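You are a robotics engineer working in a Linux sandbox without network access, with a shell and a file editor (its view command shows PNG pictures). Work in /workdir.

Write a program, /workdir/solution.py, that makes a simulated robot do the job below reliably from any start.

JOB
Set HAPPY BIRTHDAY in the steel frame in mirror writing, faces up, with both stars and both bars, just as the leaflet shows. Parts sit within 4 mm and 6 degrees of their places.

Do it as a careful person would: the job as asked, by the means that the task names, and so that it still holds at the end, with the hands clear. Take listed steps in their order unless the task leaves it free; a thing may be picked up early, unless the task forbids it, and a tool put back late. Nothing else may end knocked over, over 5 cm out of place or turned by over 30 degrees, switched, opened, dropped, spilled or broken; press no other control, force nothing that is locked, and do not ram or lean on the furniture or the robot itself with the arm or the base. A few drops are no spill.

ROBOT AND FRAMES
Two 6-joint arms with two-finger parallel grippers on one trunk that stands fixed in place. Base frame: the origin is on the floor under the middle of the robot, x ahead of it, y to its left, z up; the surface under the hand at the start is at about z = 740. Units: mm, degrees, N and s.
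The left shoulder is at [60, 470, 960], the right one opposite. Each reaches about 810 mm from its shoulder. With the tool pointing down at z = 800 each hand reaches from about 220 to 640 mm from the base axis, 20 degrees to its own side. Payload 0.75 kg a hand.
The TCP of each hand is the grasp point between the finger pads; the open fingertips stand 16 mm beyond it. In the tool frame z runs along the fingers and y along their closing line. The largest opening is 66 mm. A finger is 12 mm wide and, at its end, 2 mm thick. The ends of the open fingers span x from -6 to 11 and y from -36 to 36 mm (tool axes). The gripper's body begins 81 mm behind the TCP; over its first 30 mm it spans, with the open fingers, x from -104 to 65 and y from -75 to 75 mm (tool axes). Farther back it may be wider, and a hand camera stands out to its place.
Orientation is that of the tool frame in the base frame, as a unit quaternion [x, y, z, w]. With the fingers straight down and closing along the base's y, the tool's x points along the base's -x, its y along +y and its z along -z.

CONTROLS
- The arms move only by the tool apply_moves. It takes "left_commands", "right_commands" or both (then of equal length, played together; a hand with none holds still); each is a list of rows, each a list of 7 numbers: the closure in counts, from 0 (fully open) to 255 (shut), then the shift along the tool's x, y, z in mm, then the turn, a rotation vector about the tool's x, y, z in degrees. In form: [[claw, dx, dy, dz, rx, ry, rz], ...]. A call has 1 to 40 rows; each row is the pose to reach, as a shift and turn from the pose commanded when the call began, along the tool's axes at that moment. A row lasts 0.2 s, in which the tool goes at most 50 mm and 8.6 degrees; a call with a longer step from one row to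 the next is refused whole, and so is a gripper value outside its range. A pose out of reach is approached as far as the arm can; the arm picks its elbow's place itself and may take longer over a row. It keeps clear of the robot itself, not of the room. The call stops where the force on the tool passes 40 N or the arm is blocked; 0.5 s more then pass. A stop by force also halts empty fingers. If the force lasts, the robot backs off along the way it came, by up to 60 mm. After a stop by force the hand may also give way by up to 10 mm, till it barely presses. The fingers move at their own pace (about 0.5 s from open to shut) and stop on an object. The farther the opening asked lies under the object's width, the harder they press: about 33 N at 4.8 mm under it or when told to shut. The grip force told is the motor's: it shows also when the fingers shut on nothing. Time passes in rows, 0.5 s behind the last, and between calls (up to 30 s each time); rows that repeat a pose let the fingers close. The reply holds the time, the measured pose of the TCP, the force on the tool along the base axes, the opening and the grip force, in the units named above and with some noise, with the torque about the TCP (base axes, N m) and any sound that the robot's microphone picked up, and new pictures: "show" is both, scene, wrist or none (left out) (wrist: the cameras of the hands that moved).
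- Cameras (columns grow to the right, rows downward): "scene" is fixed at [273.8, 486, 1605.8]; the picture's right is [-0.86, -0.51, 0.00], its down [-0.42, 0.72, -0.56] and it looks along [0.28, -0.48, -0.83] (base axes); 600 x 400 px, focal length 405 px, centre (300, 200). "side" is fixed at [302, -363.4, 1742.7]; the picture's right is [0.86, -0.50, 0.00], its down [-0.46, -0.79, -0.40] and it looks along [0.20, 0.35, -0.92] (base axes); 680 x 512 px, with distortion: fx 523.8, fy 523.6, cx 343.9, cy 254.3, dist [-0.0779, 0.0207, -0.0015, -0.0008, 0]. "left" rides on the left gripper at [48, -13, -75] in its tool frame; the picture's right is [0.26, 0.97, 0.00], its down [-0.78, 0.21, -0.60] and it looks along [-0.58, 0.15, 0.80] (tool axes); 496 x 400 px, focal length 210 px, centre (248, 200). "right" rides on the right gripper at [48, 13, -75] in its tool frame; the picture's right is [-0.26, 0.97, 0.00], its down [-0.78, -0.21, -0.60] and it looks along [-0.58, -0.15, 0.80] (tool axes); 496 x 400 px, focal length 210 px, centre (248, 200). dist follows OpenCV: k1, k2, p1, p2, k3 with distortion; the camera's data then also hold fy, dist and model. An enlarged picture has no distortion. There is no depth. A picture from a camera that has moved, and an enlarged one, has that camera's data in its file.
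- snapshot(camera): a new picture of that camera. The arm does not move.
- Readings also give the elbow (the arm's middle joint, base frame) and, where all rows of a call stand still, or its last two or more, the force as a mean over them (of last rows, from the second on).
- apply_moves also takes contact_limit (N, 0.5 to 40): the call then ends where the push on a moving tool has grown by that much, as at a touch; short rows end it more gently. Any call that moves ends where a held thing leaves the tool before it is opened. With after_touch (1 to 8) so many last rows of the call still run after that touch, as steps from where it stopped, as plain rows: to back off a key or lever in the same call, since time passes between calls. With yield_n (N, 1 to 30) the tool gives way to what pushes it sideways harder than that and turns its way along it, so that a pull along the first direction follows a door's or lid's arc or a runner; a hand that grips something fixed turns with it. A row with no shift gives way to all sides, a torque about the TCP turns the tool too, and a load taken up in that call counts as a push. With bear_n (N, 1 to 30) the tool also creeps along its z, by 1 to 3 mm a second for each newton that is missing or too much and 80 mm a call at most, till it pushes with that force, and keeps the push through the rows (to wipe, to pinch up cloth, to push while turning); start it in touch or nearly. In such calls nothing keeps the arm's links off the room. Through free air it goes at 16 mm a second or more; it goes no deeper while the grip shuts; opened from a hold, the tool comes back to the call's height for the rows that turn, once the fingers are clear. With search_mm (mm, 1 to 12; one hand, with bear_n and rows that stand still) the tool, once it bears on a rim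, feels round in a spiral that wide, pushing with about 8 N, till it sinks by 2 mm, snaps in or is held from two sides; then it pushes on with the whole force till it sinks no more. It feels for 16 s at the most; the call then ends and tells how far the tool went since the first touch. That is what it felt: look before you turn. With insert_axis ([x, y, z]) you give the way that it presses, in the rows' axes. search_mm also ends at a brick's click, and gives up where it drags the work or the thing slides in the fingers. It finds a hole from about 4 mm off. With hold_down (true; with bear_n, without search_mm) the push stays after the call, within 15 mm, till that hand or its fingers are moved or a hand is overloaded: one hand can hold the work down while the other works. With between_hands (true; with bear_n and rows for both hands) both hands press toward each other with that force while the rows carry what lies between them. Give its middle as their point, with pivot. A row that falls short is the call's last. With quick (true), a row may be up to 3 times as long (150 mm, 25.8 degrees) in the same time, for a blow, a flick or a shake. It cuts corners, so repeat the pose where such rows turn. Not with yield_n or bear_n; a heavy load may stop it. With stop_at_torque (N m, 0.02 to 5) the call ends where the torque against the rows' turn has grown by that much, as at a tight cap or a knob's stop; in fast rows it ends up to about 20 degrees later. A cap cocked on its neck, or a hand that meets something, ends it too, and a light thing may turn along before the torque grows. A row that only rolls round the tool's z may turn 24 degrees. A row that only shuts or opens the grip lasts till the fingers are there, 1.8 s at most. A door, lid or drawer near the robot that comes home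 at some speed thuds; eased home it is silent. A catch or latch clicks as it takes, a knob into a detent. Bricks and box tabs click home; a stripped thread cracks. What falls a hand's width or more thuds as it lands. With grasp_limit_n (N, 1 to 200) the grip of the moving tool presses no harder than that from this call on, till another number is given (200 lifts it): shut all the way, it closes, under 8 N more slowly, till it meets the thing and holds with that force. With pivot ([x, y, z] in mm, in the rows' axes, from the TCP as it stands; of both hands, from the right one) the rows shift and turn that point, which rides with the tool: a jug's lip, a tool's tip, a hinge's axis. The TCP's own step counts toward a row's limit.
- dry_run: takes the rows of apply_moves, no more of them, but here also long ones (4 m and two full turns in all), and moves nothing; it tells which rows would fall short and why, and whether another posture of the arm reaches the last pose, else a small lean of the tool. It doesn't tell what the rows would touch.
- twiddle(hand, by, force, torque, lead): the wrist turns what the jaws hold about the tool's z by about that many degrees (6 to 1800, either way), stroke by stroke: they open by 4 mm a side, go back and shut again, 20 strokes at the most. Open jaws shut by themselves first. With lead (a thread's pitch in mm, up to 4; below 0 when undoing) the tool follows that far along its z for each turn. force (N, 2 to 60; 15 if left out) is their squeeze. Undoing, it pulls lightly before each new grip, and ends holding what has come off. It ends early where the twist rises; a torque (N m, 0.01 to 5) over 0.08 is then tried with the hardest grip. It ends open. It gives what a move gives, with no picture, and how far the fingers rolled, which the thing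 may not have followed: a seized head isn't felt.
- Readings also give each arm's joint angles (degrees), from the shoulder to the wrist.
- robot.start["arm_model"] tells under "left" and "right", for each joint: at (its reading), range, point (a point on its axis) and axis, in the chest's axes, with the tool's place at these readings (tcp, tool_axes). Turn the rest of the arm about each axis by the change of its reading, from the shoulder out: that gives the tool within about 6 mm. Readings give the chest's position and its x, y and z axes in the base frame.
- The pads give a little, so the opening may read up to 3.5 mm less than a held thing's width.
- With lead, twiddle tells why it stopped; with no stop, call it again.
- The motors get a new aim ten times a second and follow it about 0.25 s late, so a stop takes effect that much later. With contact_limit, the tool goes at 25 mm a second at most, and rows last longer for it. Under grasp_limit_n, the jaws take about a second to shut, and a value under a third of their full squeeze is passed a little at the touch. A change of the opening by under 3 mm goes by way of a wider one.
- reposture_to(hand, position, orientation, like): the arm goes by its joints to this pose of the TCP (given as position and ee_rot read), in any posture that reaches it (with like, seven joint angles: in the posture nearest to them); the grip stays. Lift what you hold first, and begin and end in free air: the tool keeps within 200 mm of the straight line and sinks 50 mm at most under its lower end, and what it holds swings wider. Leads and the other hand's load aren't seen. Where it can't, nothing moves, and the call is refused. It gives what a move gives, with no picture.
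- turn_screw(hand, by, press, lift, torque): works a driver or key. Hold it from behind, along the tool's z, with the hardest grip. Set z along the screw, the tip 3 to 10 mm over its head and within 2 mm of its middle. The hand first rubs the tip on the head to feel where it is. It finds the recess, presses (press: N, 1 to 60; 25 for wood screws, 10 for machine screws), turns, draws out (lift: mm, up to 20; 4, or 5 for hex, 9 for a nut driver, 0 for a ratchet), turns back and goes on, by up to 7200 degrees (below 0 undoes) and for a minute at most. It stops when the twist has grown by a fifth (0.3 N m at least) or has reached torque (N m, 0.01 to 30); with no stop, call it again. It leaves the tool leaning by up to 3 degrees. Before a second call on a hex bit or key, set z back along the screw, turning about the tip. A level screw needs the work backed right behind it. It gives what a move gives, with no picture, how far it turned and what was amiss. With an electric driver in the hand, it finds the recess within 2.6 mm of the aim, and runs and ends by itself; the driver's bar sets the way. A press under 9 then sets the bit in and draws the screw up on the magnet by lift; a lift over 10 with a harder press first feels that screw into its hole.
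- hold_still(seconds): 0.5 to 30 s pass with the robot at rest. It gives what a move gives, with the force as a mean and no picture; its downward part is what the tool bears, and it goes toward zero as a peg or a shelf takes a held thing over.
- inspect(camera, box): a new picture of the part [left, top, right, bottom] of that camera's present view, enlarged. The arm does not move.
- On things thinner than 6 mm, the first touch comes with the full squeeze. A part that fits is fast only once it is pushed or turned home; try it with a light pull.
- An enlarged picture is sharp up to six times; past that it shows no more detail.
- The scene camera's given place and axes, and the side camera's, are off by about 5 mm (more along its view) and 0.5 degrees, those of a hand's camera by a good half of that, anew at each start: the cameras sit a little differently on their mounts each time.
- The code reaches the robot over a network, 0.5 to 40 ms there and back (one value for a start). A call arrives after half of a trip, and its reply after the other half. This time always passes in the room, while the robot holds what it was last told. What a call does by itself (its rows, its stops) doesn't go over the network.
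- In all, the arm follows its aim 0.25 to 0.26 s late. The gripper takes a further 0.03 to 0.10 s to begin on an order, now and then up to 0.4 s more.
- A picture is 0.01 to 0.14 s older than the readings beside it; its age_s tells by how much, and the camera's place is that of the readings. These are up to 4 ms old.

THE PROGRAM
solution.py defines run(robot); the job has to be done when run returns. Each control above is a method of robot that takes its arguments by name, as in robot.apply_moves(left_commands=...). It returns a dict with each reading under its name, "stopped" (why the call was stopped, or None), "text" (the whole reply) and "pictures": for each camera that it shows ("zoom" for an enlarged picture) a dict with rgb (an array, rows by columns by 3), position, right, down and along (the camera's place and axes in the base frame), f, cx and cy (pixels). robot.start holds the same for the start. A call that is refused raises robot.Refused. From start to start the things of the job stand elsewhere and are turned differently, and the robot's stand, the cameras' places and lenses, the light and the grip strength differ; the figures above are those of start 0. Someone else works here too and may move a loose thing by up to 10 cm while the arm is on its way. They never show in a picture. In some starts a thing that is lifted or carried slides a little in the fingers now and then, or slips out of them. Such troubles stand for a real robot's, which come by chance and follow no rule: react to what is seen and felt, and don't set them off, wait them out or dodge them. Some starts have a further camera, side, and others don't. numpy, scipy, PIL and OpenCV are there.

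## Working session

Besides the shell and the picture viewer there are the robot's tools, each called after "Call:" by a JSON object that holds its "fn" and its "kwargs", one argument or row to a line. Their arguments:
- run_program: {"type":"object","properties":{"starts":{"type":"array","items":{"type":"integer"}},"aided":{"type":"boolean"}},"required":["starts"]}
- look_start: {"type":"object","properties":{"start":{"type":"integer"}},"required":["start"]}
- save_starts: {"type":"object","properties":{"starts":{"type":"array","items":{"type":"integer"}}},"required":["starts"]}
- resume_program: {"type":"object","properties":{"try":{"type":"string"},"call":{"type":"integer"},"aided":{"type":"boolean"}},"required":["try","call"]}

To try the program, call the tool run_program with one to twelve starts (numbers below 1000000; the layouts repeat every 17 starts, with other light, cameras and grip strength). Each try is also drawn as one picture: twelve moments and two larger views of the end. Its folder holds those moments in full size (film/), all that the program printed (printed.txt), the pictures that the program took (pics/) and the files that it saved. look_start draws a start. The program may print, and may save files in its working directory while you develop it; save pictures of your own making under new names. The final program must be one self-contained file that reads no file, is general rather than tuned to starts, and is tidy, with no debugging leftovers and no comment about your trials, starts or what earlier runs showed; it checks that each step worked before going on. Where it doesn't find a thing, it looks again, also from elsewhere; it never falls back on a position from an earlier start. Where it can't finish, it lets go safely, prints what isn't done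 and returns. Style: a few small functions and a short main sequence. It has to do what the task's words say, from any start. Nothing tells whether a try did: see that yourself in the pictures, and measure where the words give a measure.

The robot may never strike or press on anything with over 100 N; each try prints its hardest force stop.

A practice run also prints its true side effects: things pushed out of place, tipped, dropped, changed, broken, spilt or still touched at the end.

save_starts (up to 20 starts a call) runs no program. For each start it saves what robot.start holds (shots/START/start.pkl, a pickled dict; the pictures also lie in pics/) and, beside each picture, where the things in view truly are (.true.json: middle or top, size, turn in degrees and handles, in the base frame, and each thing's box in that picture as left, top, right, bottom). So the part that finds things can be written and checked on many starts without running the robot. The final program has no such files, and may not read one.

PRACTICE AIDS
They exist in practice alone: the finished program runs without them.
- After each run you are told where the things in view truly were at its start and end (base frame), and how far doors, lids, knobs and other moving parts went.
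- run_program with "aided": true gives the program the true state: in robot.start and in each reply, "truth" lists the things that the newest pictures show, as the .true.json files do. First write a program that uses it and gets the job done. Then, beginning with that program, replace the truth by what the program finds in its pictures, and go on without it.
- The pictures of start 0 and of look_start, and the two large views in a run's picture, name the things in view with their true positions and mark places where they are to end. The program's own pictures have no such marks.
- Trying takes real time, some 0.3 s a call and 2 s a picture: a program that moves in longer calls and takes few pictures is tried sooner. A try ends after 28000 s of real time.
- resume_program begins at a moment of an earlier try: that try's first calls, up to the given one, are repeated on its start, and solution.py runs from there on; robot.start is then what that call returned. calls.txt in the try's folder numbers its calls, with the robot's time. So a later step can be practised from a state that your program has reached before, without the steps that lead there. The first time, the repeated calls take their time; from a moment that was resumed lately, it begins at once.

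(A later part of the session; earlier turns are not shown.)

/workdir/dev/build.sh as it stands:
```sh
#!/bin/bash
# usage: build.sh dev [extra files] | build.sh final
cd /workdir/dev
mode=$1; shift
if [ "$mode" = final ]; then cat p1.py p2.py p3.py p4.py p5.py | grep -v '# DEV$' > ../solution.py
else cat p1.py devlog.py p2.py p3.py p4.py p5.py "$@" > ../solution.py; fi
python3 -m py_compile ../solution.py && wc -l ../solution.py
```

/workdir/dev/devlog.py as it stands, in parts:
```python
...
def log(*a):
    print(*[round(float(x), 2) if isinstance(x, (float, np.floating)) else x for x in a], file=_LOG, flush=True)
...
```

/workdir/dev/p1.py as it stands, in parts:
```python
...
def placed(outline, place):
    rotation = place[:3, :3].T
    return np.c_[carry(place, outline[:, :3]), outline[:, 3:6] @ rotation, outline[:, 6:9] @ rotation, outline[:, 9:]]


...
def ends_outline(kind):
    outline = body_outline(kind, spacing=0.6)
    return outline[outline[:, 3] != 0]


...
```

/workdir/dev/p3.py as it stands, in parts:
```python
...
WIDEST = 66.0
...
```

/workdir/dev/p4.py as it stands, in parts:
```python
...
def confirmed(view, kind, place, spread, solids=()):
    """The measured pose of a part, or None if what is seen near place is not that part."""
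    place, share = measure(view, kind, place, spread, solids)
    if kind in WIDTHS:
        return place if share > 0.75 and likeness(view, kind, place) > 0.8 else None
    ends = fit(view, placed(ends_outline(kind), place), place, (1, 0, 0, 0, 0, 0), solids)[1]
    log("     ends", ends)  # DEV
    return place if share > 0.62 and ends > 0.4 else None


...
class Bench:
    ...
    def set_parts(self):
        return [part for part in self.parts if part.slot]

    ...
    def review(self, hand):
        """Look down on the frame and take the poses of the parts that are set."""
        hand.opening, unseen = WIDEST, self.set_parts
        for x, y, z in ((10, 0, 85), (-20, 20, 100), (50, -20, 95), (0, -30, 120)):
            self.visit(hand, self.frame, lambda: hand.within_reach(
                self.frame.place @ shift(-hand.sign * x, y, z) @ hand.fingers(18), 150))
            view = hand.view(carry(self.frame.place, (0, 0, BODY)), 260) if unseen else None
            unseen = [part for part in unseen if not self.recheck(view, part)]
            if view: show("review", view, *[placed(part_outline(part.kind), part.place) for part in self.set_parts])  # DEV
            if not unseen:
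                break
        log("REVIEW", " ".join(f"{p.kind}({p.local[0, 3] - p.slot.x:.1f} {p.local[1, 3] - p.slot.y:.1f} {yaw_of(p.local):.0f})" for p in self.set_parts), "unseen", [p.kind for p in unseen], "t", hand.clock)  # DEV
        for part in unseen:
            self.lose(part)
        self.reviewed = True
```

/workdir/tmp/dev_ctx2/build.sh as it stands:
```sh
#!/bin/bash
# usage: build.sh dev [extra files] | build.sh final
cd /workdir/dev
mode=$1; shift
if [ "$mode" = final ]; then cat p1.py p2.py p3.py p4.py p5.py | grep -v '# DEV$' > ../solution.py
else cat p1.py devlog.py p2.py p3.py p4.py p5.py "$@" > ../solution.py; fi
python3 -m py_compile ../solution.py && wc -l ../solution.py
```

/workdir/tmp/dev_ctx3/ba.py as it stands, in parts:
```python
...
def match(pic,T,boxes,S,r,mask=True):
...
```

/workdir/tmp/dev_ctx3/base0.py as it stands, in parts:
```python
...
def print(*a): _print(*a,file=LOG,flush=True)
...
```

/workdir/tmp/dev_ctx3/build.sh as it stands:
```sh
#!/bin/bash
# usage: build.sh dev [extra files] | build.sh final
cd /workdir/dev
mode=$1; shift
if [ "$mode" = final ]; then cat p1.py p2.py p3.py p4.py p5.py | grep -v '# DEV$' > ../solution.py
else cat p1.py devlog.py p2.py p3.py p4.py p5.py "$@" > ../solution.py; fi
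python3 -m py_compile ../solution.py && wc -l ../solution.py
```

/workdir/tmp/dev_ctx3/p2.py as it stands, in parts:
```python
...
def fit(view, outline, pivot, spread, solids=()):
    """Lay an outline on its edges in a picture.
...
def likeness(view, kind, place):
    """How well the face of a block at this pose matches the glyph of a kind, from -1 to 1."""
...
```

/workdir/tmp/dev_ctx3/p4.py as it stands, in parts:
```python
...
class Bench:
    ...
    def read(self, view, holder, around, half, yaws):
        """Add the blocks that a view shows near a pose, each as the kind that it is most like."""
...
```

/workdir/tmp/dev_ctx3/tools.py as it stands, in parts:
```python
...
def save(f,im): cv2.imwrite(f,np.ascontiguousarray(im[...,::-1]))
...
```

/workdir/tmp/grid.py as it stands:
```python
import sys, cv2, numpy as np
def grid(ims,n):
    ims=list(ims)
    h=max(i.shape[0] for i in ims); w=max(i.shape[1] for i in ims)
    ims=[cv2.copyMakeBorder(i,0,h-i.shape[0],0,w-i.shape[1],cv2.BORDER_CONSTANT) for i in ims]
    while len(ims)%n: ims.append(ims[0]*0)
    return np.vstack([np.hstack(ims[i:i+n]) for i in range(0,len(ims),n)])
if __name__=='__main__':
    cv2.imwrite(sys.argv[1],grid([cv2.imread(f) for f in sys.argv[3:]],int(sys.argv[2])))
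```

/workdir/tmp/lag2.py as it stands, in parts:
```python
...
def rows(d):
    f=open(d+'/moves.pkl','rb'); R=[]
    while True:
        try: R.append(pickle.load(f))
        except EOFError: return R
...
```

View /workdir/tmp/g1.png

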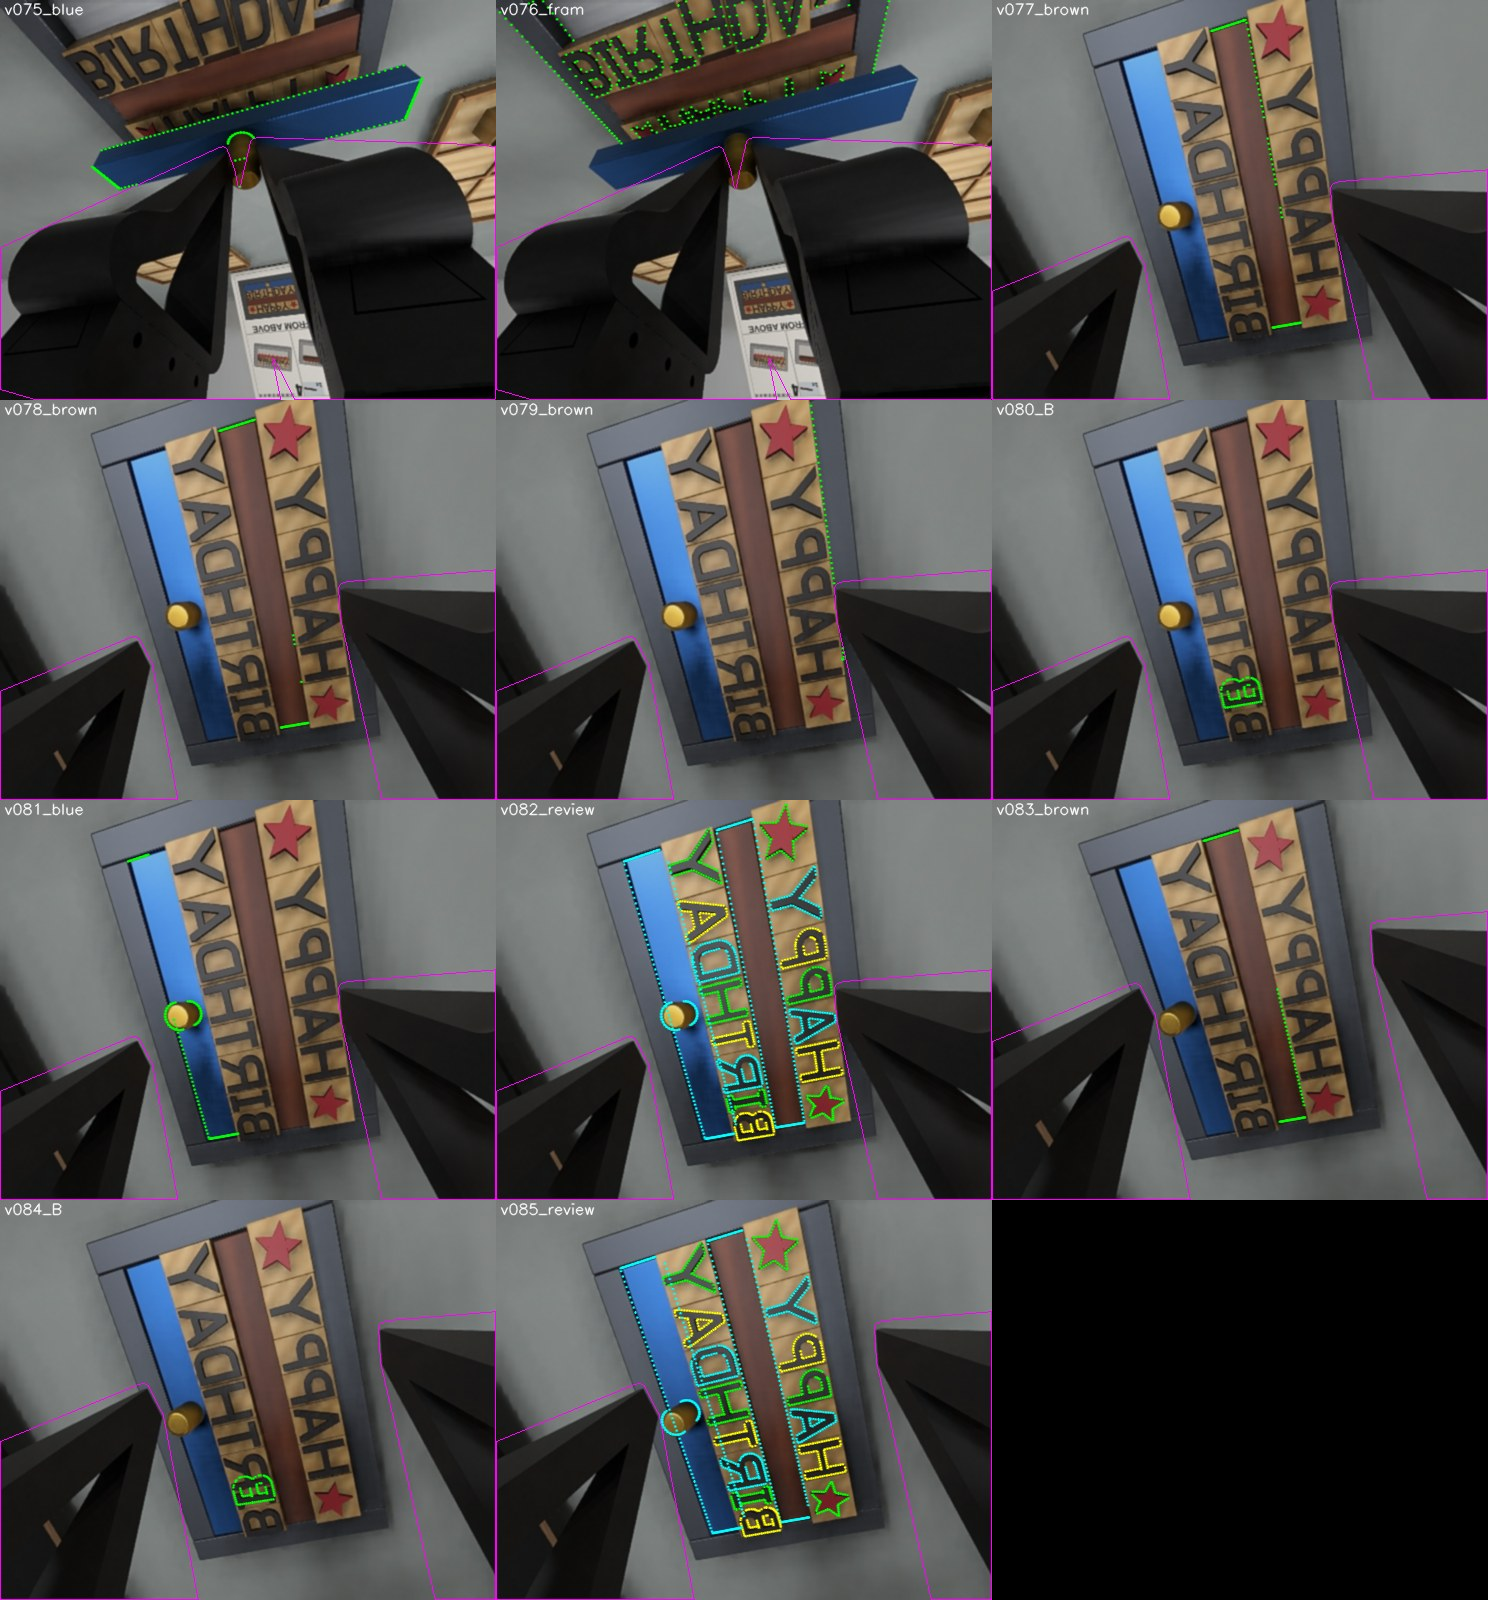

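```bash
cd /workdir && ls runs/018_start11/pics | tail -16 | tr '\n' ' '; python3 tmp/grid.py tmp/g1.png 3 $(ls runs/018_start11/pics/*_right.png | tail -3) $(ls runs/018_start11/pics/*_left.png | tail -3)
```

```text
412_right.json 412_right.png 418_right.json 418_right.png 429_right.json 429_right.png 430_zoom.json 430_zoom.png 431_right.json 431_right.png 433_zoom.json 433_zoom.png 434_right.json 434_right.png 435_zoom.json 435_zoom.png 
```

View /workdir/tmp/g1.png

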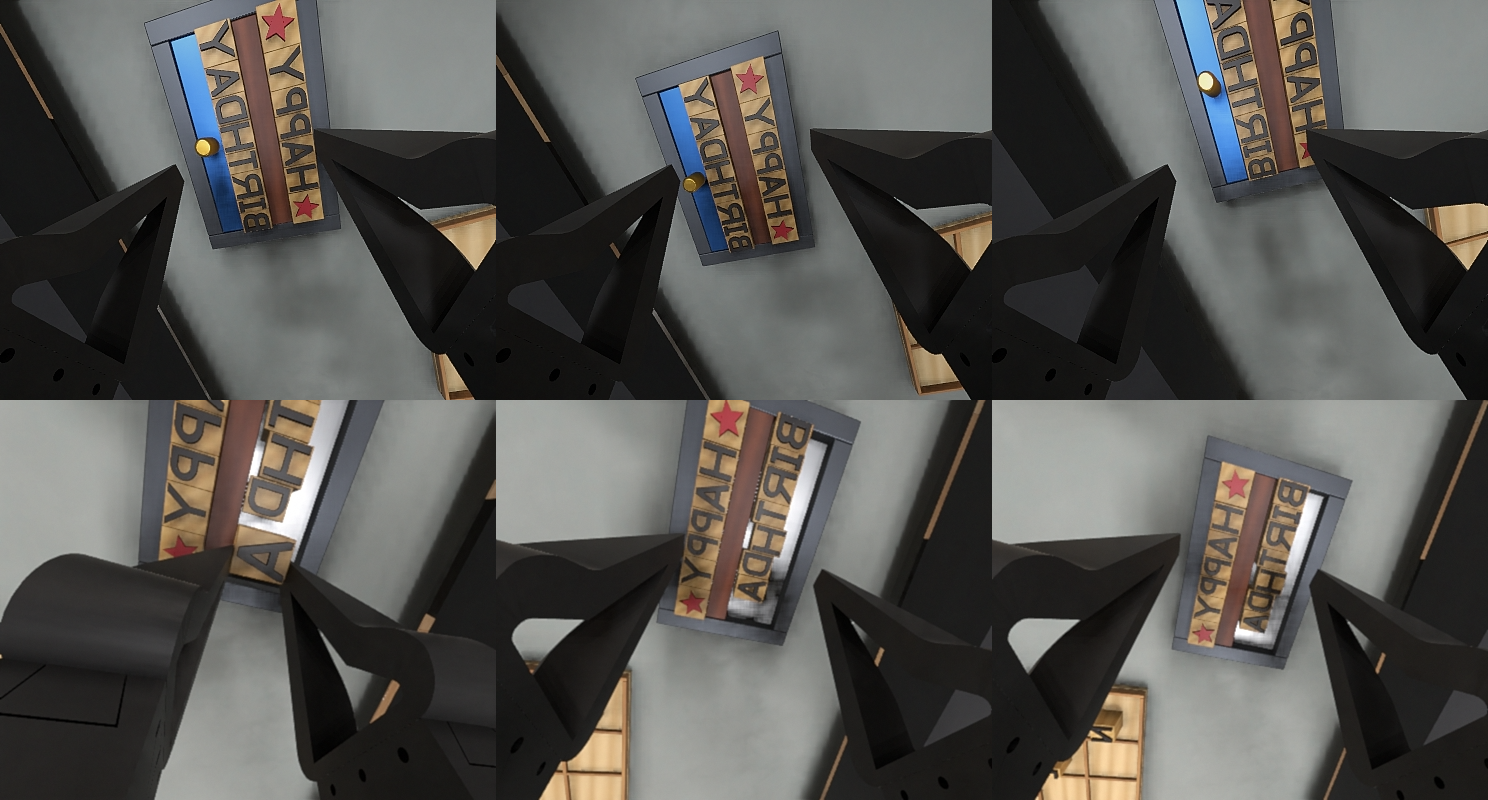

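```bash
cd /workdir && cat > tmp/m6.py <<'E'
import sys,re,collections,numpy as np
d=collections.defaultdict(list)
for f in sys.argv[1:]:
    for l in open(f):
        m=re.match(r'\s*measure (\S) \[(.*)\] (\S+) (\S+)',l)
        if m:
            v=np.array(m[2].split(),float)
            d[m[1]].append((float(m[3]),float(m[4]),np.hypot(*v[:2]),abs(v[2])>0))
for k,v in sorted(d.items()):
    v=np.array(v); v=v[v[:,3]==0]
    print(k,len(v),'share',np.percentile(v[:,0],[0,5,20,50]).round(2),'like',np.percentile(v[:,1],[0,5,20,50]).round(2), 'fail',[(a,b,round(c,1)) for a,b,c,_ in v if a<=.75 or b<=.8])
E
python3 tmp/m6.py runs/018_start*/log.txt; grep -c 'review \]' runs/018_start*/log.txt; grep -c REVIEW runs/018_start*/log.txt
```

```text
* 87 share [0.25 0.29 1.   1.  ] like [0.   0.   0.29 0.96] fail [(np.float64(1.0), np.float64(0.0), np.float64(0.3)), (np.float64(1.0), np.float64(0.0), np.float64(0.4)), (np.float64(0.28), np.float64(0.12), np.float64(1.2)), (np.float64(1.0), np.float64(0.0), np.float64(0.1)), (np.float64(1.0), np.float64(0.0), np.float64(0.5)), (np.float64(0.28), np.float64(0.06), np.float64(1.3)), (np.float64(1.0), np.float64(0.0), np.float64(0.7)), (np.float64(0.94), np.float64(0.0), np.float64(0.3)), (np.float64(0.28), np.float64(0.13), np.float64(0.7)), (np.float64(1.0), np.float64(0.0), np.float64(0.5)), (np.float64(1.0), np.float64(0.0), np.float64(0.3)), (np.float64(0.3), np.float64(0.09), np.float64(0.9)), (np.float64(1.0), np.float64(0.0), np.float64(0.0)), (np.float64(1.0), np.float64(0.0), np.float64(0.6)), (np.float64(0.25), np.float64(0.06), np.float64(1.0)), (np.float64(1.0), np.float64(0.0), np.float64(0.4)), (np.float64(1.0), np.float64(0.0), np.float64(0.9)), (np.float64(0.28), np.float64(0.05), np.float64(0.9))]
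A 41 share [0.97 0.99 0.99 1.  ] like [0.89 0.91 0.94 0.96] fail []
B 94 share [0.43 0.49 0.6  0.79] like [0.19 0.3  0.5  0.72] fail [(np.float64(0.8), np.float64(0.78), np.float64(0.4)), (np.float64(0.8), np.float64(0.78), np.float64(0.8)), (np.float64(0.48), np.float64(0.21), np.float64(0.3)), (np.float64(0.79), np.float64(0.71), np.float64(0.4)), (np.float64(0.79), np.float64(0.71), np.float64(0.5)), (np.float64(0.49), np.float64(0.19), np.float64(0.5)), (np.float64(0.83), np.float64(0.77), np.float64(0.4)), (np.float64(0.83), np.float64(0.77), np.float64(0.4)), (np.float64(0.5), np.float64(0.27), np.float64(0.5)), (np.float64(0.79), np.float64(0.71), np.float64(0.4)), (np.float64(0.79), np.float64(0.71), np.float64(0.4)), (np.float64(0.56), np.float64(0.31), np.float64(0.4)), (np.float64(0.8), np.float64(0.76), np.float64(0.6)), (np.float64(0.83), np.float64(0.74), np.float64(0.6)), (np.float64(0.5), np.float64(0.36), np.float64(0.9)), (np.float64(0.79), np.float64(0.7), np.float64(0.6)), (np.float64(0.79), np.float64(0.7), np.float64(0.0)), (np.float64(0.55), np.float64(0.21), np.float64(1.7)), (np.float64(0.8), np.float64(0.77), np.float64(1.1)), (np.float64(0.79), np.float64(0.77), np.float64(0.5)), (np.float64(0.53), np.float64(0.51), np.float64(1.2)), (np.float64(0.83), np.float64(0.76), np.float64(0.4)), (np.float64(0.83), np.float64(0.76), np.float64(0.9)), (np.float64(0.52), np.float64(0.5), np.float64(1.5)), (np.float64(0.83), np.float64(0.76), np.float64(0.6)), (np.float64(0.83), np.float64(0.76), np.float64(0.4)), (np.float64(0.55), np.float64(0.51), np.float64(1.3)), (np.float64(0.81), np.float64(0.79), np.float64(1.5)), (np.float64(0.81), np.float64(0.79), np.float64(0.7)), (np.float64(0.6), np.float64(0.5), np.float64(1.7)), (np.float64(0.79), np.float64(0.7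), np.float64(1.3)), (np.float64(0.79), np.float64(0.7), np.float64(0.1)), (np.float64(0.62), np.float64(0.49), np.float64(1.8)), (np.float64(0.79), np.float64(0.76), np.float64(1.0)), (np.float64(0.79), np.float64(0.76), np.float64(1.0)), (np.float64(0.62), np.float64(0.53), np.float64(1.6)), (np.float64(0.79), np.float64(0.7), np.float64(1.3)), (np.float64(0.79), np.float64(0.7), np.float64(0.6)), (np.float64(0.62), np.float64(0.49), np.float64(1.5)), (np.float64(0.77), np.float64(0.71), np.float64(2.5)), (np.float64(0.77), np.float64(0.72), np.float64(0.4)), (np.float64(0.43), np.float64(0.38), np.float64(0.4)), (np.float64(0.77), np.float64(0.7), np.float64(1.6)), (np.float64(0.77), np.float64(0.7), np.float64(0.5)), (np.float64(0.49), np.float64(0.5), np.float64(0.5)), (np.float64(0.79), np.float64(0.74), np.float64(0.5)), (np.float64(0.79), np.float64(0.74), np.float64(0.3)), (np.float64(0.63), np.float64(0.45), np.float64(1.0)), (np.float64(0.79), np.float64(0.68), np.float64(0.5)), (np.float64(0.79), np.float64(0.68), np.float64(0.3)), (np.float64(0.58), np.float64(0.45), np.float64(1.5)), (np.float64(0.79), np.float64(0.75), np.float64(0.3)), (np.float64(0.79), np.float64(0.74), np.float64(0.3)), (np.float64(0.59), np.float64(0.46), np.float64(1.3)), (np.float64(0.81), np.float64(0.67), np.float64(0.3)), (np.float64(0.81), np.float64(0.67), np.float64(0.4)), (np.float64(0.44), np.float64(0.25), np.float64(0.6)), (np.float64(0.77), np.float64(0.72), np.float64(0.4)), (np.float64(0.77), np.float64(0.72), np.float64(1.0)), (np.float64(0.5), np.float64(0.46), np.float64(1.6)), (np.float64(0.77), np.float64(0.72), np.float64(0.7)), (np.float64(0.77), np.float64(0.72), np.float64(1.2)), (np.float64(0.47), np.float64(0.45), np.float64(1.3)), (np.float64(0.77), np.float64(0.75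), np.float64(0.7)), (np.float64(0.78), np.float64(0.75), np.float64(1.1)), (np.float64(0.45), np.float64(0.44), np.float64(1.3)), (np.float64(0.79), np.float64(0.74), np.float64(0.7)), (np.float64(0.79), np.float64(0.74), np.float64(0.7)), (np.float64(0.58), np.float64(0.46), np.float64(1.1)), (np.float64(0.79), np.float64(0.68), np.float64(0.4)), (np.float64(0.79), np.float64(0.67), np.float64(0.5)), (np.float64(0.53), np.float64(0.44), np.float64(1.4))]
D 10 share [1. 1. 1. 1.] like [0.93 0.93 0.95 0.95] fail []
H 41 share [0.99 0.99 1.   1.  ] like [0.93 0.94 0.94 0.95] fail []
I 18 share [0.98 1.   1.   1.  ] like [0.89 0.89 0.91 0.92] fail []
P 74 share [0.98 1.   1.   1.  ] like [0.93 0.94 0.95 0.96] fail []
R 16 share [0.99 0.99 1.   1.  ] like [0.94 0.94 0.94 0.95] fail []
T 15 share [0.64 0.89 1.   1.  ] like [0.7  0.88 0.97 0.98] fail [(np.float64(0.64), np.float64(0.7), np.float64(4.1))]
Y 52 share [0.39 0.98 1.   1.  ] like [0.26 0.79 0.93 0.94] fail [(np.float64(0.98), np.float64(0.8), np.float64(0.7)), (np.float64(0.98), np.float64(0.8), np.float64(0.6)), (np.float64(0.39), np.float64(0.27), np.float64(0.4)), (np.float64(0.98), np.float64(0.79), np.float64(0.9)), (np.float64(0.98), np.float64(0.79), np.float64(0.3)), (np.float64(0.42), np.float64(0.26), np.float64(0.5))]
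runs/018_start11/log.txt:34
runs/018_start9/log.txt:33
runs/018_start11/log.txt:21
runs/018_start9/log.txt:21
```

```bash
cd /workdir && grep 'measure B' runs/018_start11/log.txt | head -8; python3 - <<'E'
from PIL import Image
import glob
a=Image.open('/workdir/runs/018_start11/pics/430_zoom.png').crop((200,240,380,380)).resize((900,700),Image.LANCZOS)
b=Image.open('/workdir/runs/018_start11/pics/435_zoom.png').crop((170,150,350,290)).resize((900,700),Image.LANCZOS)
o=Image.new('RGB',(1800,700)); o.paste(a,(0,0)); o.paste(b,(900,0)); o.save('/workdir/tmp/g1.png')
E
```

```text
  measure B [ 0.15 -0.28  0.    0.    0.    0.23] 1.0 0.95
  measure B [ 0.59  0.53  0.44 -0.31  0.46  0.04] 0.99 0.82
  measure B [ 0.94 -8.01  0.    0.    0.    0.39] 0.95 0.82
  measure B [-0.05 -0.13 -0.    0.    0.   -0.14] 1.0 0.94
  measure B [-0.28 -0.31  1.9   0.12 -0.39 -0.12] 1.0 0.87
  measure B [0.36 0.06 0.   0.   0.   0.29] 0.8 0.78
  measure B [ 0.77 -0.36  0.    0.    0.    0.29] 0.8 0.78
  measure B [ 0.28 -0.06  0.    0.    0.    1.27] 0.48 0.21
```

View /workdir/tmp/g1.png

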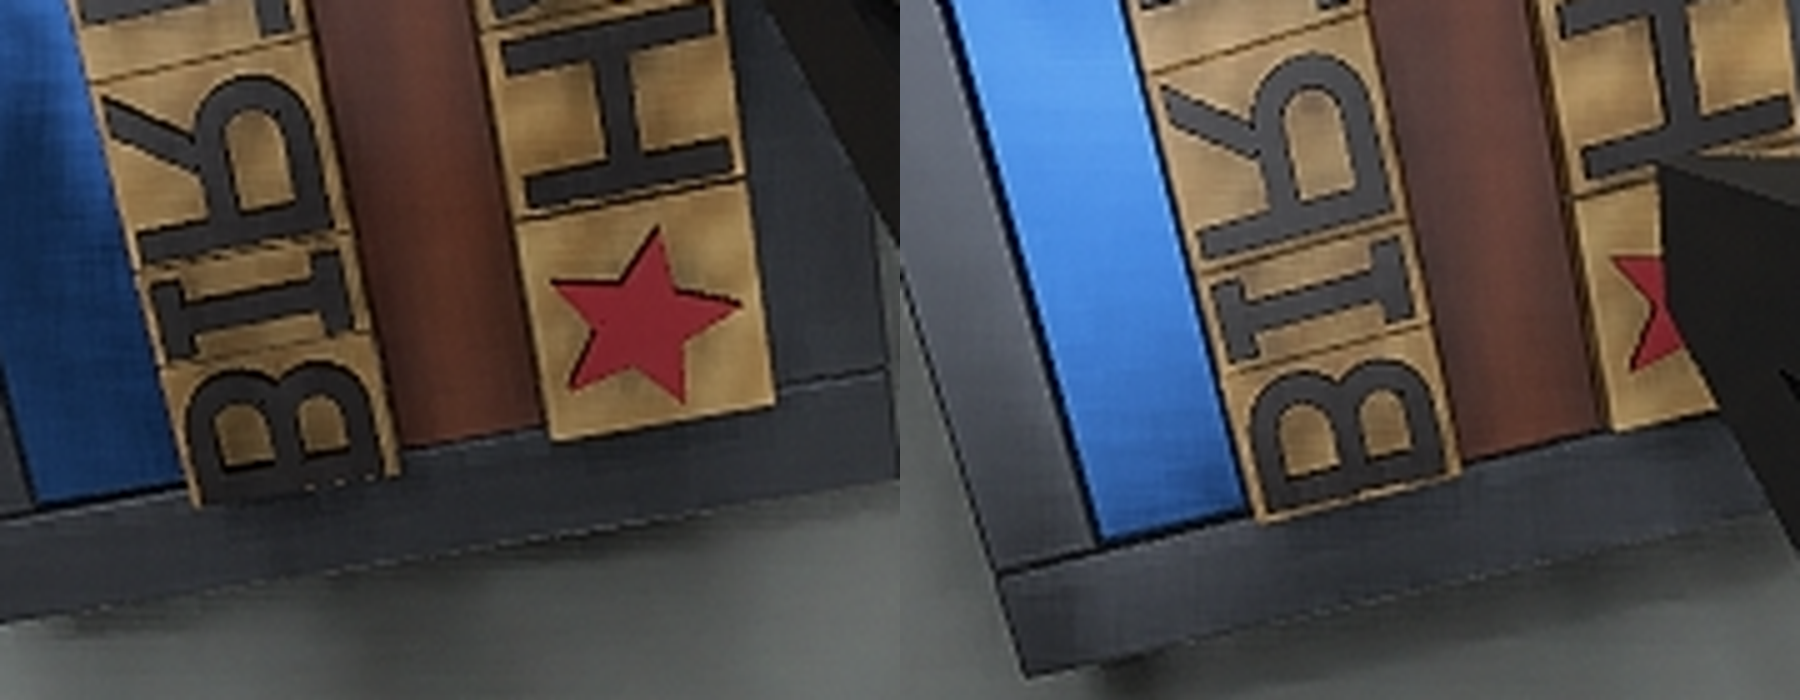

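```bash
cd /workdir && python3 - <<'E'
import re
p='dev/p4.py'; s=open(p).read()
s=s.replace('''        return place if share > 0.75 and likeness(view, kind, place) > 0.8 else None
    ends = fit(view, placed(ends_outline(kind), place), place, (1, 0, 0, 0, 0, 0), solids)[1]
    log("     ends", ends)  # DEV
    return place if share > 0.62 and ends > 0.4 else None
''','''        return place if share > 0.7 and likeness(view, kind, place) > 0.62 else None
    ends = fit(view, placed(ends_outline(kind), place), place, (1, 0, 0, 0, 0, 0), solids)[1]
    log("     ends", ends)  # DEV
    return place if share > 0.62 and ends > 0.3 else None
''')
s=s.replace('''        """Look down on the frame and take the poses of the parts that are set."""
        hand.opening, unseen = WIDEST, self.set_parts
        for x, y, z in ((10, 0, 85), (-20, 20, 100), (50, -20, 95), (0, -30, 120)):
''','''        """Look down on the frame and take the poses of the parts that are set, but not of a bar between two rows."""
        hand.opening = WIDEST
        unseen = [part for part in self.set_parts if part.kind != "brown" or part is self.set_parts[-1]]
        for x, y, z in ((0, 11, 105), (40, 5, 100), (-20, 25, 100), (0, -30, 120)):
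''')
open(p,'w').write(s)
E
dev/build.sh dev
```

```text
1354 ../solution.py
```

Call:
{"fn": "run_program", "kwargs": {
  "starts": [6,10,12,14,15,17,18,19]
}}

```text
start 6: the program ran to its end; ended at 1427 s after 727 calls; force stops 0; side effects: none; picture: runs/019_start6/film.png
truly, at the start (base frame, mm): steel type frame middle [562.0, -64.0, 751.0], turned -84.0 degrees; star ornament middle [467.0, -257.0, 760.0], turned -87.0 degrees; wood letter h middle [535.0, 135.0, 760.0], turned -90.0 degrees; wood letter a middle [597.0, 275.0, 760.0], turned -90.0 degrees; wood letter p middle [591.0, -252.0, 760.0], turned -87.0 degrees; wood letter p middle [594.0, -322.0, 760.0], turned -87.0 degrees; wood letter y middle [532.0, -325.0, 760.0], turned -87.0 degrees; star ornament middle [470.0, -327.0, 760.0], turned -87.0 degrees; wood letter b middle [597.0, 135.0, 760.0], turned -90.0 degrees; wood letter i middle [473.0, 205.0, 760.0], turned -90.0 degrees; wood letter r middle [597.0, -392.0, 760.0], turned -87.0 degrees; wood letter t middle [529.0, -255.0, 760.0], turned -87.0 degrees; wood letter h middle [473.0, 275.0, 760.0], turned -90.0 degrees; wood letter d middle [535.0, 275.0, 760.0], turned -90.0 degrees; wood letter a middle [597.0, 205.0, 760.0], turned -90.0 degrees; wood letter y middle [535.0, -395.0, 760.0], turned -87.0 degrees
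truly, at the end (base frame, mm): steel type frame middle [335.0, -53.0, 751.0], turned -102.0 degrees; star ornament middle [380.0, 3.0, 761.0], turned -102.0 degrees; wood letter h middle [321.0, -45.0, 760.0], turned 138.0 degrees; wood letter a middle [362.0, -79.0, 761.0], turned -102.0 degrees; wood letter p middle [370.0, -44.0, 761.0], turned -102.0 degrees; wood letter p middle [366.0, -61.0, 761.0], turned -102.0 degrees; wood letter y middle [381.0, -255.0, 752.0], turned -94.0 degrees; star ornament middle [353.0, -123.0, 761.0], turned -102.0 degrees; wood letter b middle [307.0, -118.0, 761.0], turned -103.0 degrees; wood letter i middle [310.0, -103.0, 761.0], turned -103.0 degrees; wood letter r middle [314.0, -86.0, 761.0], turned -102.0 degrees; wood letter t middle [318.0, -67.0, 761.0], turned -102.0 degrees; wood letter h middle [358.0, -100.0, 761.0], turned -102.0 degrees; wood letter d middle [341.0, -48.0, 778.0], turned 161.0 degrees; wood letter a middle [349.0, -94.0, 783.0], turned -49.0 degrees; wood letter y middle [375.0, -23.0, 761.0], turned -102.0 degrees
Not done: the H was not found. Not in place: H * brown B I R T H D A Y blue

start 10: the program ran to its end; ended at 564 s after 341 calls; force stops 0; side effects: none; picture: runs/019_start10/film.png
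truly, at the start (base frame, mm): steel type frame middle [612.0, -52.0, 751.0], turned -107.0 degrees; star ornament middle [466.0, -274.0, 760.0], turned -94.0 degrees; wood letter h middle [535.0, 135.0, 760.0], turned -90.0 degrees; wood letter a middle [597.0, 275.0, 760.0], turned -90.0 degrees; wood letter p middle [590.0, -282.0, 760.0], turned -94.0 degrees; wood letter p middle [585.0, -352.0, 760.0], turned -94.0 degrees; wood letter y middle [523.0, -348.0, 760.0], turned -94.0 degrees; star ornament middle [461.0, -344.0, 760.0], turned -94.0 degrees; wood letter b middle [597.0, 135.0, 760.0], turned -90.0 degrees; wood letter i middle [473.0, 205.0, 760.0], turned -90.0 degrees; wood letter r middle [580.0, -422.0, 760.0], turned -94.0 degrees; wood letter t middle [528.0, -278.0, 760.0], turned -94.0 degrees; wood letter h middle [473.0, 275.0, 760.0], turned -90.0 degrees; wood letter d middle [535.0, 275.0, 760.0], turned -90.0 degrees; wood letter a middle [597.0, 205.0, 760.0], turned -90.0 degrees; wood letter y middle [518.0, -418.0, 760.0], turned -94.0 degrees
truly, at the end (base frame, mm): steel type frame middle [324.0, -30.0, 751.0], turned -94.0 degrees; star ornament middle [361.0, 32.0, 761.0], turned -94.0 degrees; wood letter h middle [313.0, -27.0, 761.0], turned -94.0 degrees; wood letter a middle [316.0, 13.0, 761.0], turned -94.0 degrees; wood letter p middle [357.0, -14.0, 761.0], turned -94.0 degrees; wood letter p middle [356.0, -32.0, 761.0], turned -94.0 degrees; wood letter y middle [318.0, 36.0, 761.0], turned -94.0 degrees; star ornament middle [351.0, -96.0, 761.0], turned -94.0 degrees; wood letter b middle [308.0, -98.0, 761.0], turned -94.0 degrees; wood letter i middle [309.0, -83.0, 761.0], turned -94.0 degrees;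 wood letter r middle [310.0, -66.0, 761.0], turned -94.0 degrees; wood letter t middle [311.0, -46.0, 761.0], turned -94.0 degrees; wood letter h middle [353.0, -72.0, 761.0], turned -94.0 degrees; wood letter d middle [315.0, -7.0, 761.0], turned -94.0 degrees; wood letter a middle [355.0, -51.0, 761.0], turned -94.0 degrees; wood letter y middle [359.0, 7.0, 761.0], turned -94.0 degrees

start 12: the program ran to its end; ended at 546 s after 333 calls; force stops 0; side effects: none; picture: runs/019_start12/film.png
truly, at the start (base frame, mm): steel type frame middle [597.0, -28.0, 751.0], turned -94.0 degrees; star ornament middle [461.0, -262.0, 760.0], turned -88.0 degrees; wood letter h middle [535.0, 135.0, 760.0], turned -90.0 degrees; wood letter a middle [597.0, 275.0, 760.0], turned -90.0 degrees; wood letter p middle [584.0, -257.0, 760.0], turned -88.0 degrees; wood letter p middle [587.0, -327.0, 760.0], turned -88.0 degrees; wood letter y middle [525.0, -329.0, 760.0], turned -88.0 degrees; star ornament middle [463.0, -332.0, 760.0], turned -88.0 degrees; wood letter b middle [597.0, 135.0, 760.0], turned -90.0 degrees; wood letter i middle [473.0, 205.0, 760.0], turned -90.0 degrees; wood letter r middle [590.0, -396.0, 760.0], turned -88.0 degrees; wood letter t middle [522.0, -259.0, 760.0], turned -88.0 degrees; wood letter h middle [473.0, 275.0, 760.0], turned -90.0 degrees; wood letter d middle [535.0, 275.0, 760.0], turned -90.0 degrees; wood letter a middle [597.0, 205.0, 760.0], turned -90.0 degrees; wood letter y middle [528.0, -399.0, 760.0], turned -88.0 degrees
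truly, at the end (base frame, mm): steel type frame middle [320.0, -42.0, 751.0], turned -99.0 degrees; star ornament middle [361.0, 18.0, 761.0], turned -99.0 degrees; wood letter h middle [309.0, -38.0, 761.0], turned -99.0 degrees; wood letter a middle [349.0, -65.0, 761.0], turned -99.0 degrees; wood letter p middle [354.0, -29.0, 761.0], turned -99.0 degrees; wood letter p middle [352.0, -46.0, 761.0], turned -99.0 degrees; wood letter y middle [357.0, -8.0, 761.0], turned -99.0 degrees; star ornament middle [342.0, -110.0, 761.0], turned -99.0 degrees; wood letter b middle [298.0, -109.0, 761.0], turned -99.0 degrees; wood letter i middle [300.0, -94.0, 761.0], turned -99.0 degrees; wood letter r middle [303.0, -76.0, 761.0], turned -99.0 degrees; wood letter t middle [306.0, -57.0, 761.0], turned -99.0 degrees; wood letter h middle [346.0, -86.0, 761.0], turned -99.0 degrees; wood letter d middle [312.0, -18.0, 761.0], turned -99.0 degrees; wood letter a middle [315.0, 2.0, 761.0], turned -99.0 degrees; wood letter y middle [319.0, 25.0, 761.0], turned -99.0 degrees

start 14: the program ran to its end; ended at 532 s after 325 calls; force stops 0; side effects: none; picture: runs/019_start14/film.png
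truly, at the start (base frame, mm): steel type frame middle [560.0, -65.0, 751.0], turned -108.0 degrees; star ornament middle [469.0, -249.0, 760.0], turned -92.0 degrees; wood letter h middle [539.0, 134.0, 760.0], turned -89.0 degrees; wood letter a middle [600.0, 275.0, 760.0], turned -89.0 degrees; wood letter p middle [593.0, -253.0, 760.0], turned -92.0 degrees; wood letter p middle [591.0, -323.0, 760.0], turned -92.0 degrees; wood letter y middle [529.0, -321.0, 760.0], turned -92.0 degrees; star ornament middle [467.0, -319.0, 760.0], turned -92.0 degrees; wood letter b middle [601.0, 135.0, 760.0], turned -89.0 degrees; wood letter i middle [476.0, 204.0, 760.0], turned -89.0 degrees; wood letter r middle [589.0, -393.0, 760.0], turned -92.0 degrees; wood letter t middle [531.0, -251.0, 760.0], turned -92.0 degrees; wood letter h middle [476.0, 274.0, 760.0], turned -89.0 degrees; wood letter d middle [538.0, 274.0, 760.0], turned -89.0 degrees; wood letter a middle [600.0, 205.0, 760.0], turned -89.0 degrees; wood letter y middle [527.0, -391.0, 760.0], turned -92.0 degrees
truly, at the end (base frame, mm): steel type frame middle [316.0, -34.0, 751.0], turned -97.0 degrees; star ornament middle [357.0, 26.0, 761.0], turned -97.0 degrees; wood letter h middle [306.0, -31.0, 761.0], turned -97.0 degrees; wood letter a middle [311.0, 9.0, 761.0], turned -97.0 degrees; wood letter p middle [351.0, -20.0, 761.0], turned -97.0 degrees; wood letter p middle [348.0, -38.0, 761.0], turned -97.0 degrees; wood letter y middle [353.0, 1.0, 761.0], turned -97.0 degrees; star ornament middle [340.0, -102.0, 761.0], turned -97.0 degrees; wood letter b middle [296.0, -101.0, 761.0], turned -97.0 degrees; wood letter i middle [298.0, -86.0, 761.0], turned -97.0 degrees;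 wood letter r middle [301.0, -69.0, 761.0], turned -97.0 degrees; wood letter t middle [303.0, -50.0, 761.0], turned -97.0 degrees; wood letter h middle [343.0, -77.0, 761.0], turned -97.0 degrees; wood letter d middle [308.0, -11.0, 761.0], turned -97.0 degrees; wood letter a middle [346.0, -57.0, 761.0], turned -97.0 degrees; wood letter y middle [314.0, 32.0, 761.0], turned -98.0 degrees

start 15: the program ran to its end; ended at 847 s after 566 calls; force stops 0; side effects: none; picture: runs/019_start15/film.png
truly, at the start (base frame, mm): steel type frame middle [565.0, -70.0, 751.0], turned -82.0 degrees; star ornament middle [455.0, -288.0, 760.0], turned -84.0 degrees; wood letter h middle [522.0, 119.0, 760.0], turned -94.0 degrees; wood letter a middle [594.0, 254.0, 760.0], turned -94.0 degrees; wood letter p middle [578.0, -275.0, 760.0], turned -84.0 degrees; wood letter p middle [586.0, -344.0, 760.0], turned -84.0 degrees; wood letter y middle [524.0, -351.0, 760.0], turned -84.0 degrees; star ornament middle [462.0, -358.0, 760.0], turned -84.0 degrees; wood letter b middle [584.0, 114.0, 760.0], turned -94.0 degrees; wood letter i middle [465.0, 193.0, 760.0], turned -94.0 degrees; wood letter r middle [593.0, -414.0, 760.0], turned -84.0 degrees; wood letter t middle [516.0, -282.0, 760.0], turned -84.0 degrees; wood letter h middle [470.0, 263.0, 760.0], turned -94.0 degrees; wood letter d middle [532.0, 258.0, 760.0], turned -94.0 degrees; wood letter a middle [589.0, 184.0, 760.0], turned -94.0 degrees; wood letter y middle [532.0, -421.0, 760.0], turned -84.0 degrees
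truly, at the end (base frame, mm): steel type frame middle [315.0, -61.0, 751.0], turned -102.0 degrees; star ornament middle [360.0, -4.0, 761.0], turned -102.0 degrees; wood letter h middle [308.0, -259.0, 752.0], turned -90.0 degrees; wood letter a middle [463.0, -201.0, 752.0], turned -93.0 degrees; wood letter p middle [347.0, -68.0, 761.0], turned -102.0 degrees; wood letter p middle [350.0, -51.0, 761.0], turned -102.0 degrees; wood letter y middle [355.0, -30.0, 761.0], turned -102.0 degrees; star ornament middle [334.0, -132.0, 761.0], turned -102.0 degrees; wood letter b middle [282.0, -125.0, 761.0], turned -102.0 degrees; wood letter i middle [282.0, -110.0, 761.0], turned -102.0 degrees; wood letter r middle [286.0, -93.0, 761.0], turned -101.0 degrees; wood letter t middle [290.0, -70.0, 761.0], turned -100.0 degrees; wood letter h middle [339.0, -108.0, 761.0], turned -102.0 degrees; wood letter d middle [371.0, -382.0, 752.0], turned -94.0 degrees; wood letter a middle [343.0, -87.0, 761.0], turned -102.0 degrees; wood letter y middle [365.0, 212.0, 752.0], turned -89.0 degrees
Not done: the T is not where it was. Not in place: I R T H D A Y blue

start 17: the program ran to its end; ended at 683 s after 440 calls; force stops 0; side effects: none; picture: runs/019_start17/film.png
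truly, at the start (base frame, mm): steel type frame middle [589.0, -50.0, 751.0], turned -60.0 degrees; star ornament middle [463.0, -283.0, 760.0], turned -83.0 degrees; wood letter h middle [521.0, 166.0, 760.0], turned -94.0 degrees; wood letter a middle [593.0, 301.0, 760.0], turned -94.0 degrees; wood letter p middle [586.0, -267.0, 760.0], turned -83.0 degrees; wood letter p middle [595.0, -337.0, 760.0], turned -83.0 degrees; wood letter y middle [533.0, -344.0, 760.0], turned -83.0 degrees; star ornament middle [472.0, -352.0, 760.0], turned -83.0 degrees; wood letter b middle [582.0, 161.0, 760.0], turned -94.0 degrees; wood letter i middle [464.0, 241.0, 760.0], turned -94.0 degrees; wood letter r middle [604.0, -406.0, 760.0], turned -83.0 degrees; wood letter t middle [525.0, -275.0, 760.0], turned -83.0 degrees; wood letter h middle [469.0, 310.0, 760.0], turned -94.0 degrees; wood letter d middle [531.0, 306.0, 760.0], turned -94.0 degrees; wood letter a middle [588.0, 231.0, 760.0], turned -94.0 degrees; wood letter y middle [542.0, -414.0, 760.0], turned -83.0 degrees
truly, at the end (base frame, mm): steel type frame middle [344.0, 6.0, 751.0], turned -89.0 degrees; star ornament middle [375.0, 72.0, 761.0], turned -89.0 degrees; wood letter h middle [327.0, 8.0, 761.0], turned -89.0 degrees; wood letter a middle [377.0, -12.0, 761.0], turned -89.0 degrees; wood letter p middle [376.0, 25.0, 761.0], turned -89.0 degrees; wood letter p middle [377.0, 7.0, 761.0], turned -89.0 degrees; wood letter y middle [376.0, 46.0, 761.0], turned -89.0 degrees; star ornament middle [378.0, -57.0, 761.0], turned -89.0 degrees; wood letter b middle [329.0, -63.0, 761.0], turned -89.0 degrees; wood letter i middle [325.0, -48.0, 761.0], turned -89.0 degrees; wood letter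 r middle [329.0, -31.0, 761.0], turned -89.0 degrees; wood letter t middle [328.0, -11.0, 761.0], turned -89.0 degrees; wood letter h middle [378.0, -33.0, 761.0], turned -89.0 degrees; wood letter d middle [332.0, 29.0, 761.0], turned -89.0 degrees; wood letter a middle [330.0, 49.0, 761.0], turned -90.0 degrees; wood letter y middle [435.0, -174.0, 752.0], turned -86.0 degrees
Not done: the Y is not where it was. Not in place: Y blue

start 18: the program ran to its end; ended at 1482 s after 748 calls; force stops 0; side effects: none; picture: runs/019_start18/film.png
truly, at the start (base frame, mm): steel type frame middle [575.0, -39.0, 751.0], turned -110.0 degrees; star ornament middle [477.0, -255.0, 760.0], turned -102.0 degrees; wood letter h middle [533.0, 161.0, 760.0], turned -87.0 degrees; wood letter a middle [589.0, 304.0, 760.0], turned -87.0 degrees; wood letter p middle [598.0, -281.0, 760.0], turned -102.0 degrees; wood letter p middle [583.0, -350.0, 760.0], turned -102.0 degrees; wood letter y middle [523.0, -337.0, 760.0], turned -102.0 degrees; star ornament middle [462.0, -324.0, 760.0], turned -102.0 degrees; wood letter b middle [595.0, 164.0, 760.0], turned -87.0 degrees; wood letter i middle [468.0, 228.0, 760.0], turned -87.0 degrees; wood letter r middle [569.0, -418.0, 760.0], turned -102.0 degrees; wood letter t middle [537.0, -268.0, 760.0], turned -102.0 degrees; wood letter h middle [465.0, 298.0, 760.0], turned -87.0 degrees; wood letter d middle [527.0, 301.0, 760.0], turned -87.0 degrees; wood letter a middle [592.0, 234.0, 760.0], turned -87.0 degrees; wood letter y middle [508.0, -405.0, 760.0], turned -102.0 degrees
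truly, at the end (base frame, mm): steel type frame middle [317.0, -23.0, 751.0], turned -98.0 degrees; star ornament middle [359.0, 36.0, 761.0], turned -98.0 degrees; wood letter h middle [286.0, -4.0, 762.0], turned -98.0 degrees; wood letter a middle [312.0, -4.0, 776.0], turned 65.0 degrees; wood letter p middle [352.0, -10.0, 761.0], turned -98.0 degrees; wood letter p middle [349.0, -27.0, 761.0], turned -98.0 degrees; wood letter y middle [374.0, -192.0, 752.0], turned -93.0 degrees; star ornament middle [340.0, -91.0, 761.0], turned -98.0 degrees; wood letter b middle [293.0, -87.0, 761.0], turned -96.0 degrees; wood letter i middle [298.0, -70.0, 761.0], turned -96.0 degrees; wood letter r middle [299.0, -47.0, 761.0], turned -97.0 degrees; wood letter t middle [301.0, -27.0, 761.0], turned -99.0 degrees; wood letter h middle [344.0, -67.0, 761.0], turned -98.0 degrees; wood letter d middle [268.0, 96.0, 750.0], turned -104.0 degrees; wood letter a middle [347.0, -46.0, 761.0], turned -98.0 degrees; wood letter y middle [355.0, 11.0, 761.0], turned -98.0 degrees
Not done: the H was not found. Not in place: R T H D A Y blue

start 19: the program ran to its end; ended at 632 s after 392 calls; force stops 0; side effects: none; picture: runs/019_start19/film.png
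truly, at the start (base frame, mm): steel type frame middle [601.0, -65.0, 751.0], turned -104.0 degrees; star ornament middle [477.0, -275.0, 760.0], turned -88.0 degrees; wood letter h middle [530.0, 153.0, 760.0], turned -87.0 degrees; wood letter a middle [585.0, 296.0, 760.0], turned -87.0 degrees; wood letter p middle [601.0, -270.0, 760.0], turned -88.0 degrees; wood letter p middle [604.0, -340.0, 760.0], turned -88.0 degrees; wood letter y middle [542.0, -342.0, 760.0], turned -88.0 degrees; star ornament middle [480.0, -345.0, 760.0], turned -88.0 degrees; wood letter b middle [592.0, 156.0, 760.0], turned -87.0 degrees; wood letter i middle [464.0, 220.0, 760.0], turned -87.0 degrees; wood letter r middle [607.0, -410.0, 760.0], turned -88.0 degrees; wood letter t middle [539.0, -272.0, 760.0], turned -88.0 degrees; wood letter h middle [461.0, 290.0, 760.0], turned -87.0 degrees; wood letter d middle [523.0, 293.0, 760.0], turned -87.0 degrees; wood letter a middle [588.0, 226.0, 760.0], turned -87.0 degrees; wood letter y middle [545.0, -412.0, 760.0], turned -88.0 degrees
truly, at the end (base frame, mm): steel type frame middle [327.0, -24.0, 751.0], turned -97.0 degrees; star ornament middle [366.0, 37.0, 761.0], turned -97.0 degrees; wood letter h middle [316.0, -21.0, 761.0], turned -97.0 degrees; wood letter a middle [321.0, 19.0, 761.0], turned -97.0 degrees; wood letter p middle [361.0, -10.0, 761.0], turned -97.0 degrees; wood letter p middle [359.0, -28.0, 761.0], turned -97.0 degrees; wood letter y middle [363.0, 11.0, 761.0], turned -97.0 degrees; star ornament middle [351.0, -92.0, 761.0], turned -97.0 degrees; wood letter b middle [308.0, -92.0, 761.0], turned -97.0 degrees; wood letter i middle [309.0, -77.0, 761.0], turned -97.0 degrees;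 wood letter r middle [311.0, -60.0, 761.0], turned -97.0 degrees; wood letter t middle [314.0, -40.0, 761.0], turned -97.0 degrees; wood letter h middle [354.0, -68.0, 761.0], turned -97.0 degrees; wood letter d middle [318.0, -1.0, 761.0], turned -97.0 degrees; wood letter a middle [357.0, -47.0, 761.0], turned -97.0 degrees; wood letter y middle [323.0, 42.0, 761.0], turned -97.0 degrees
```

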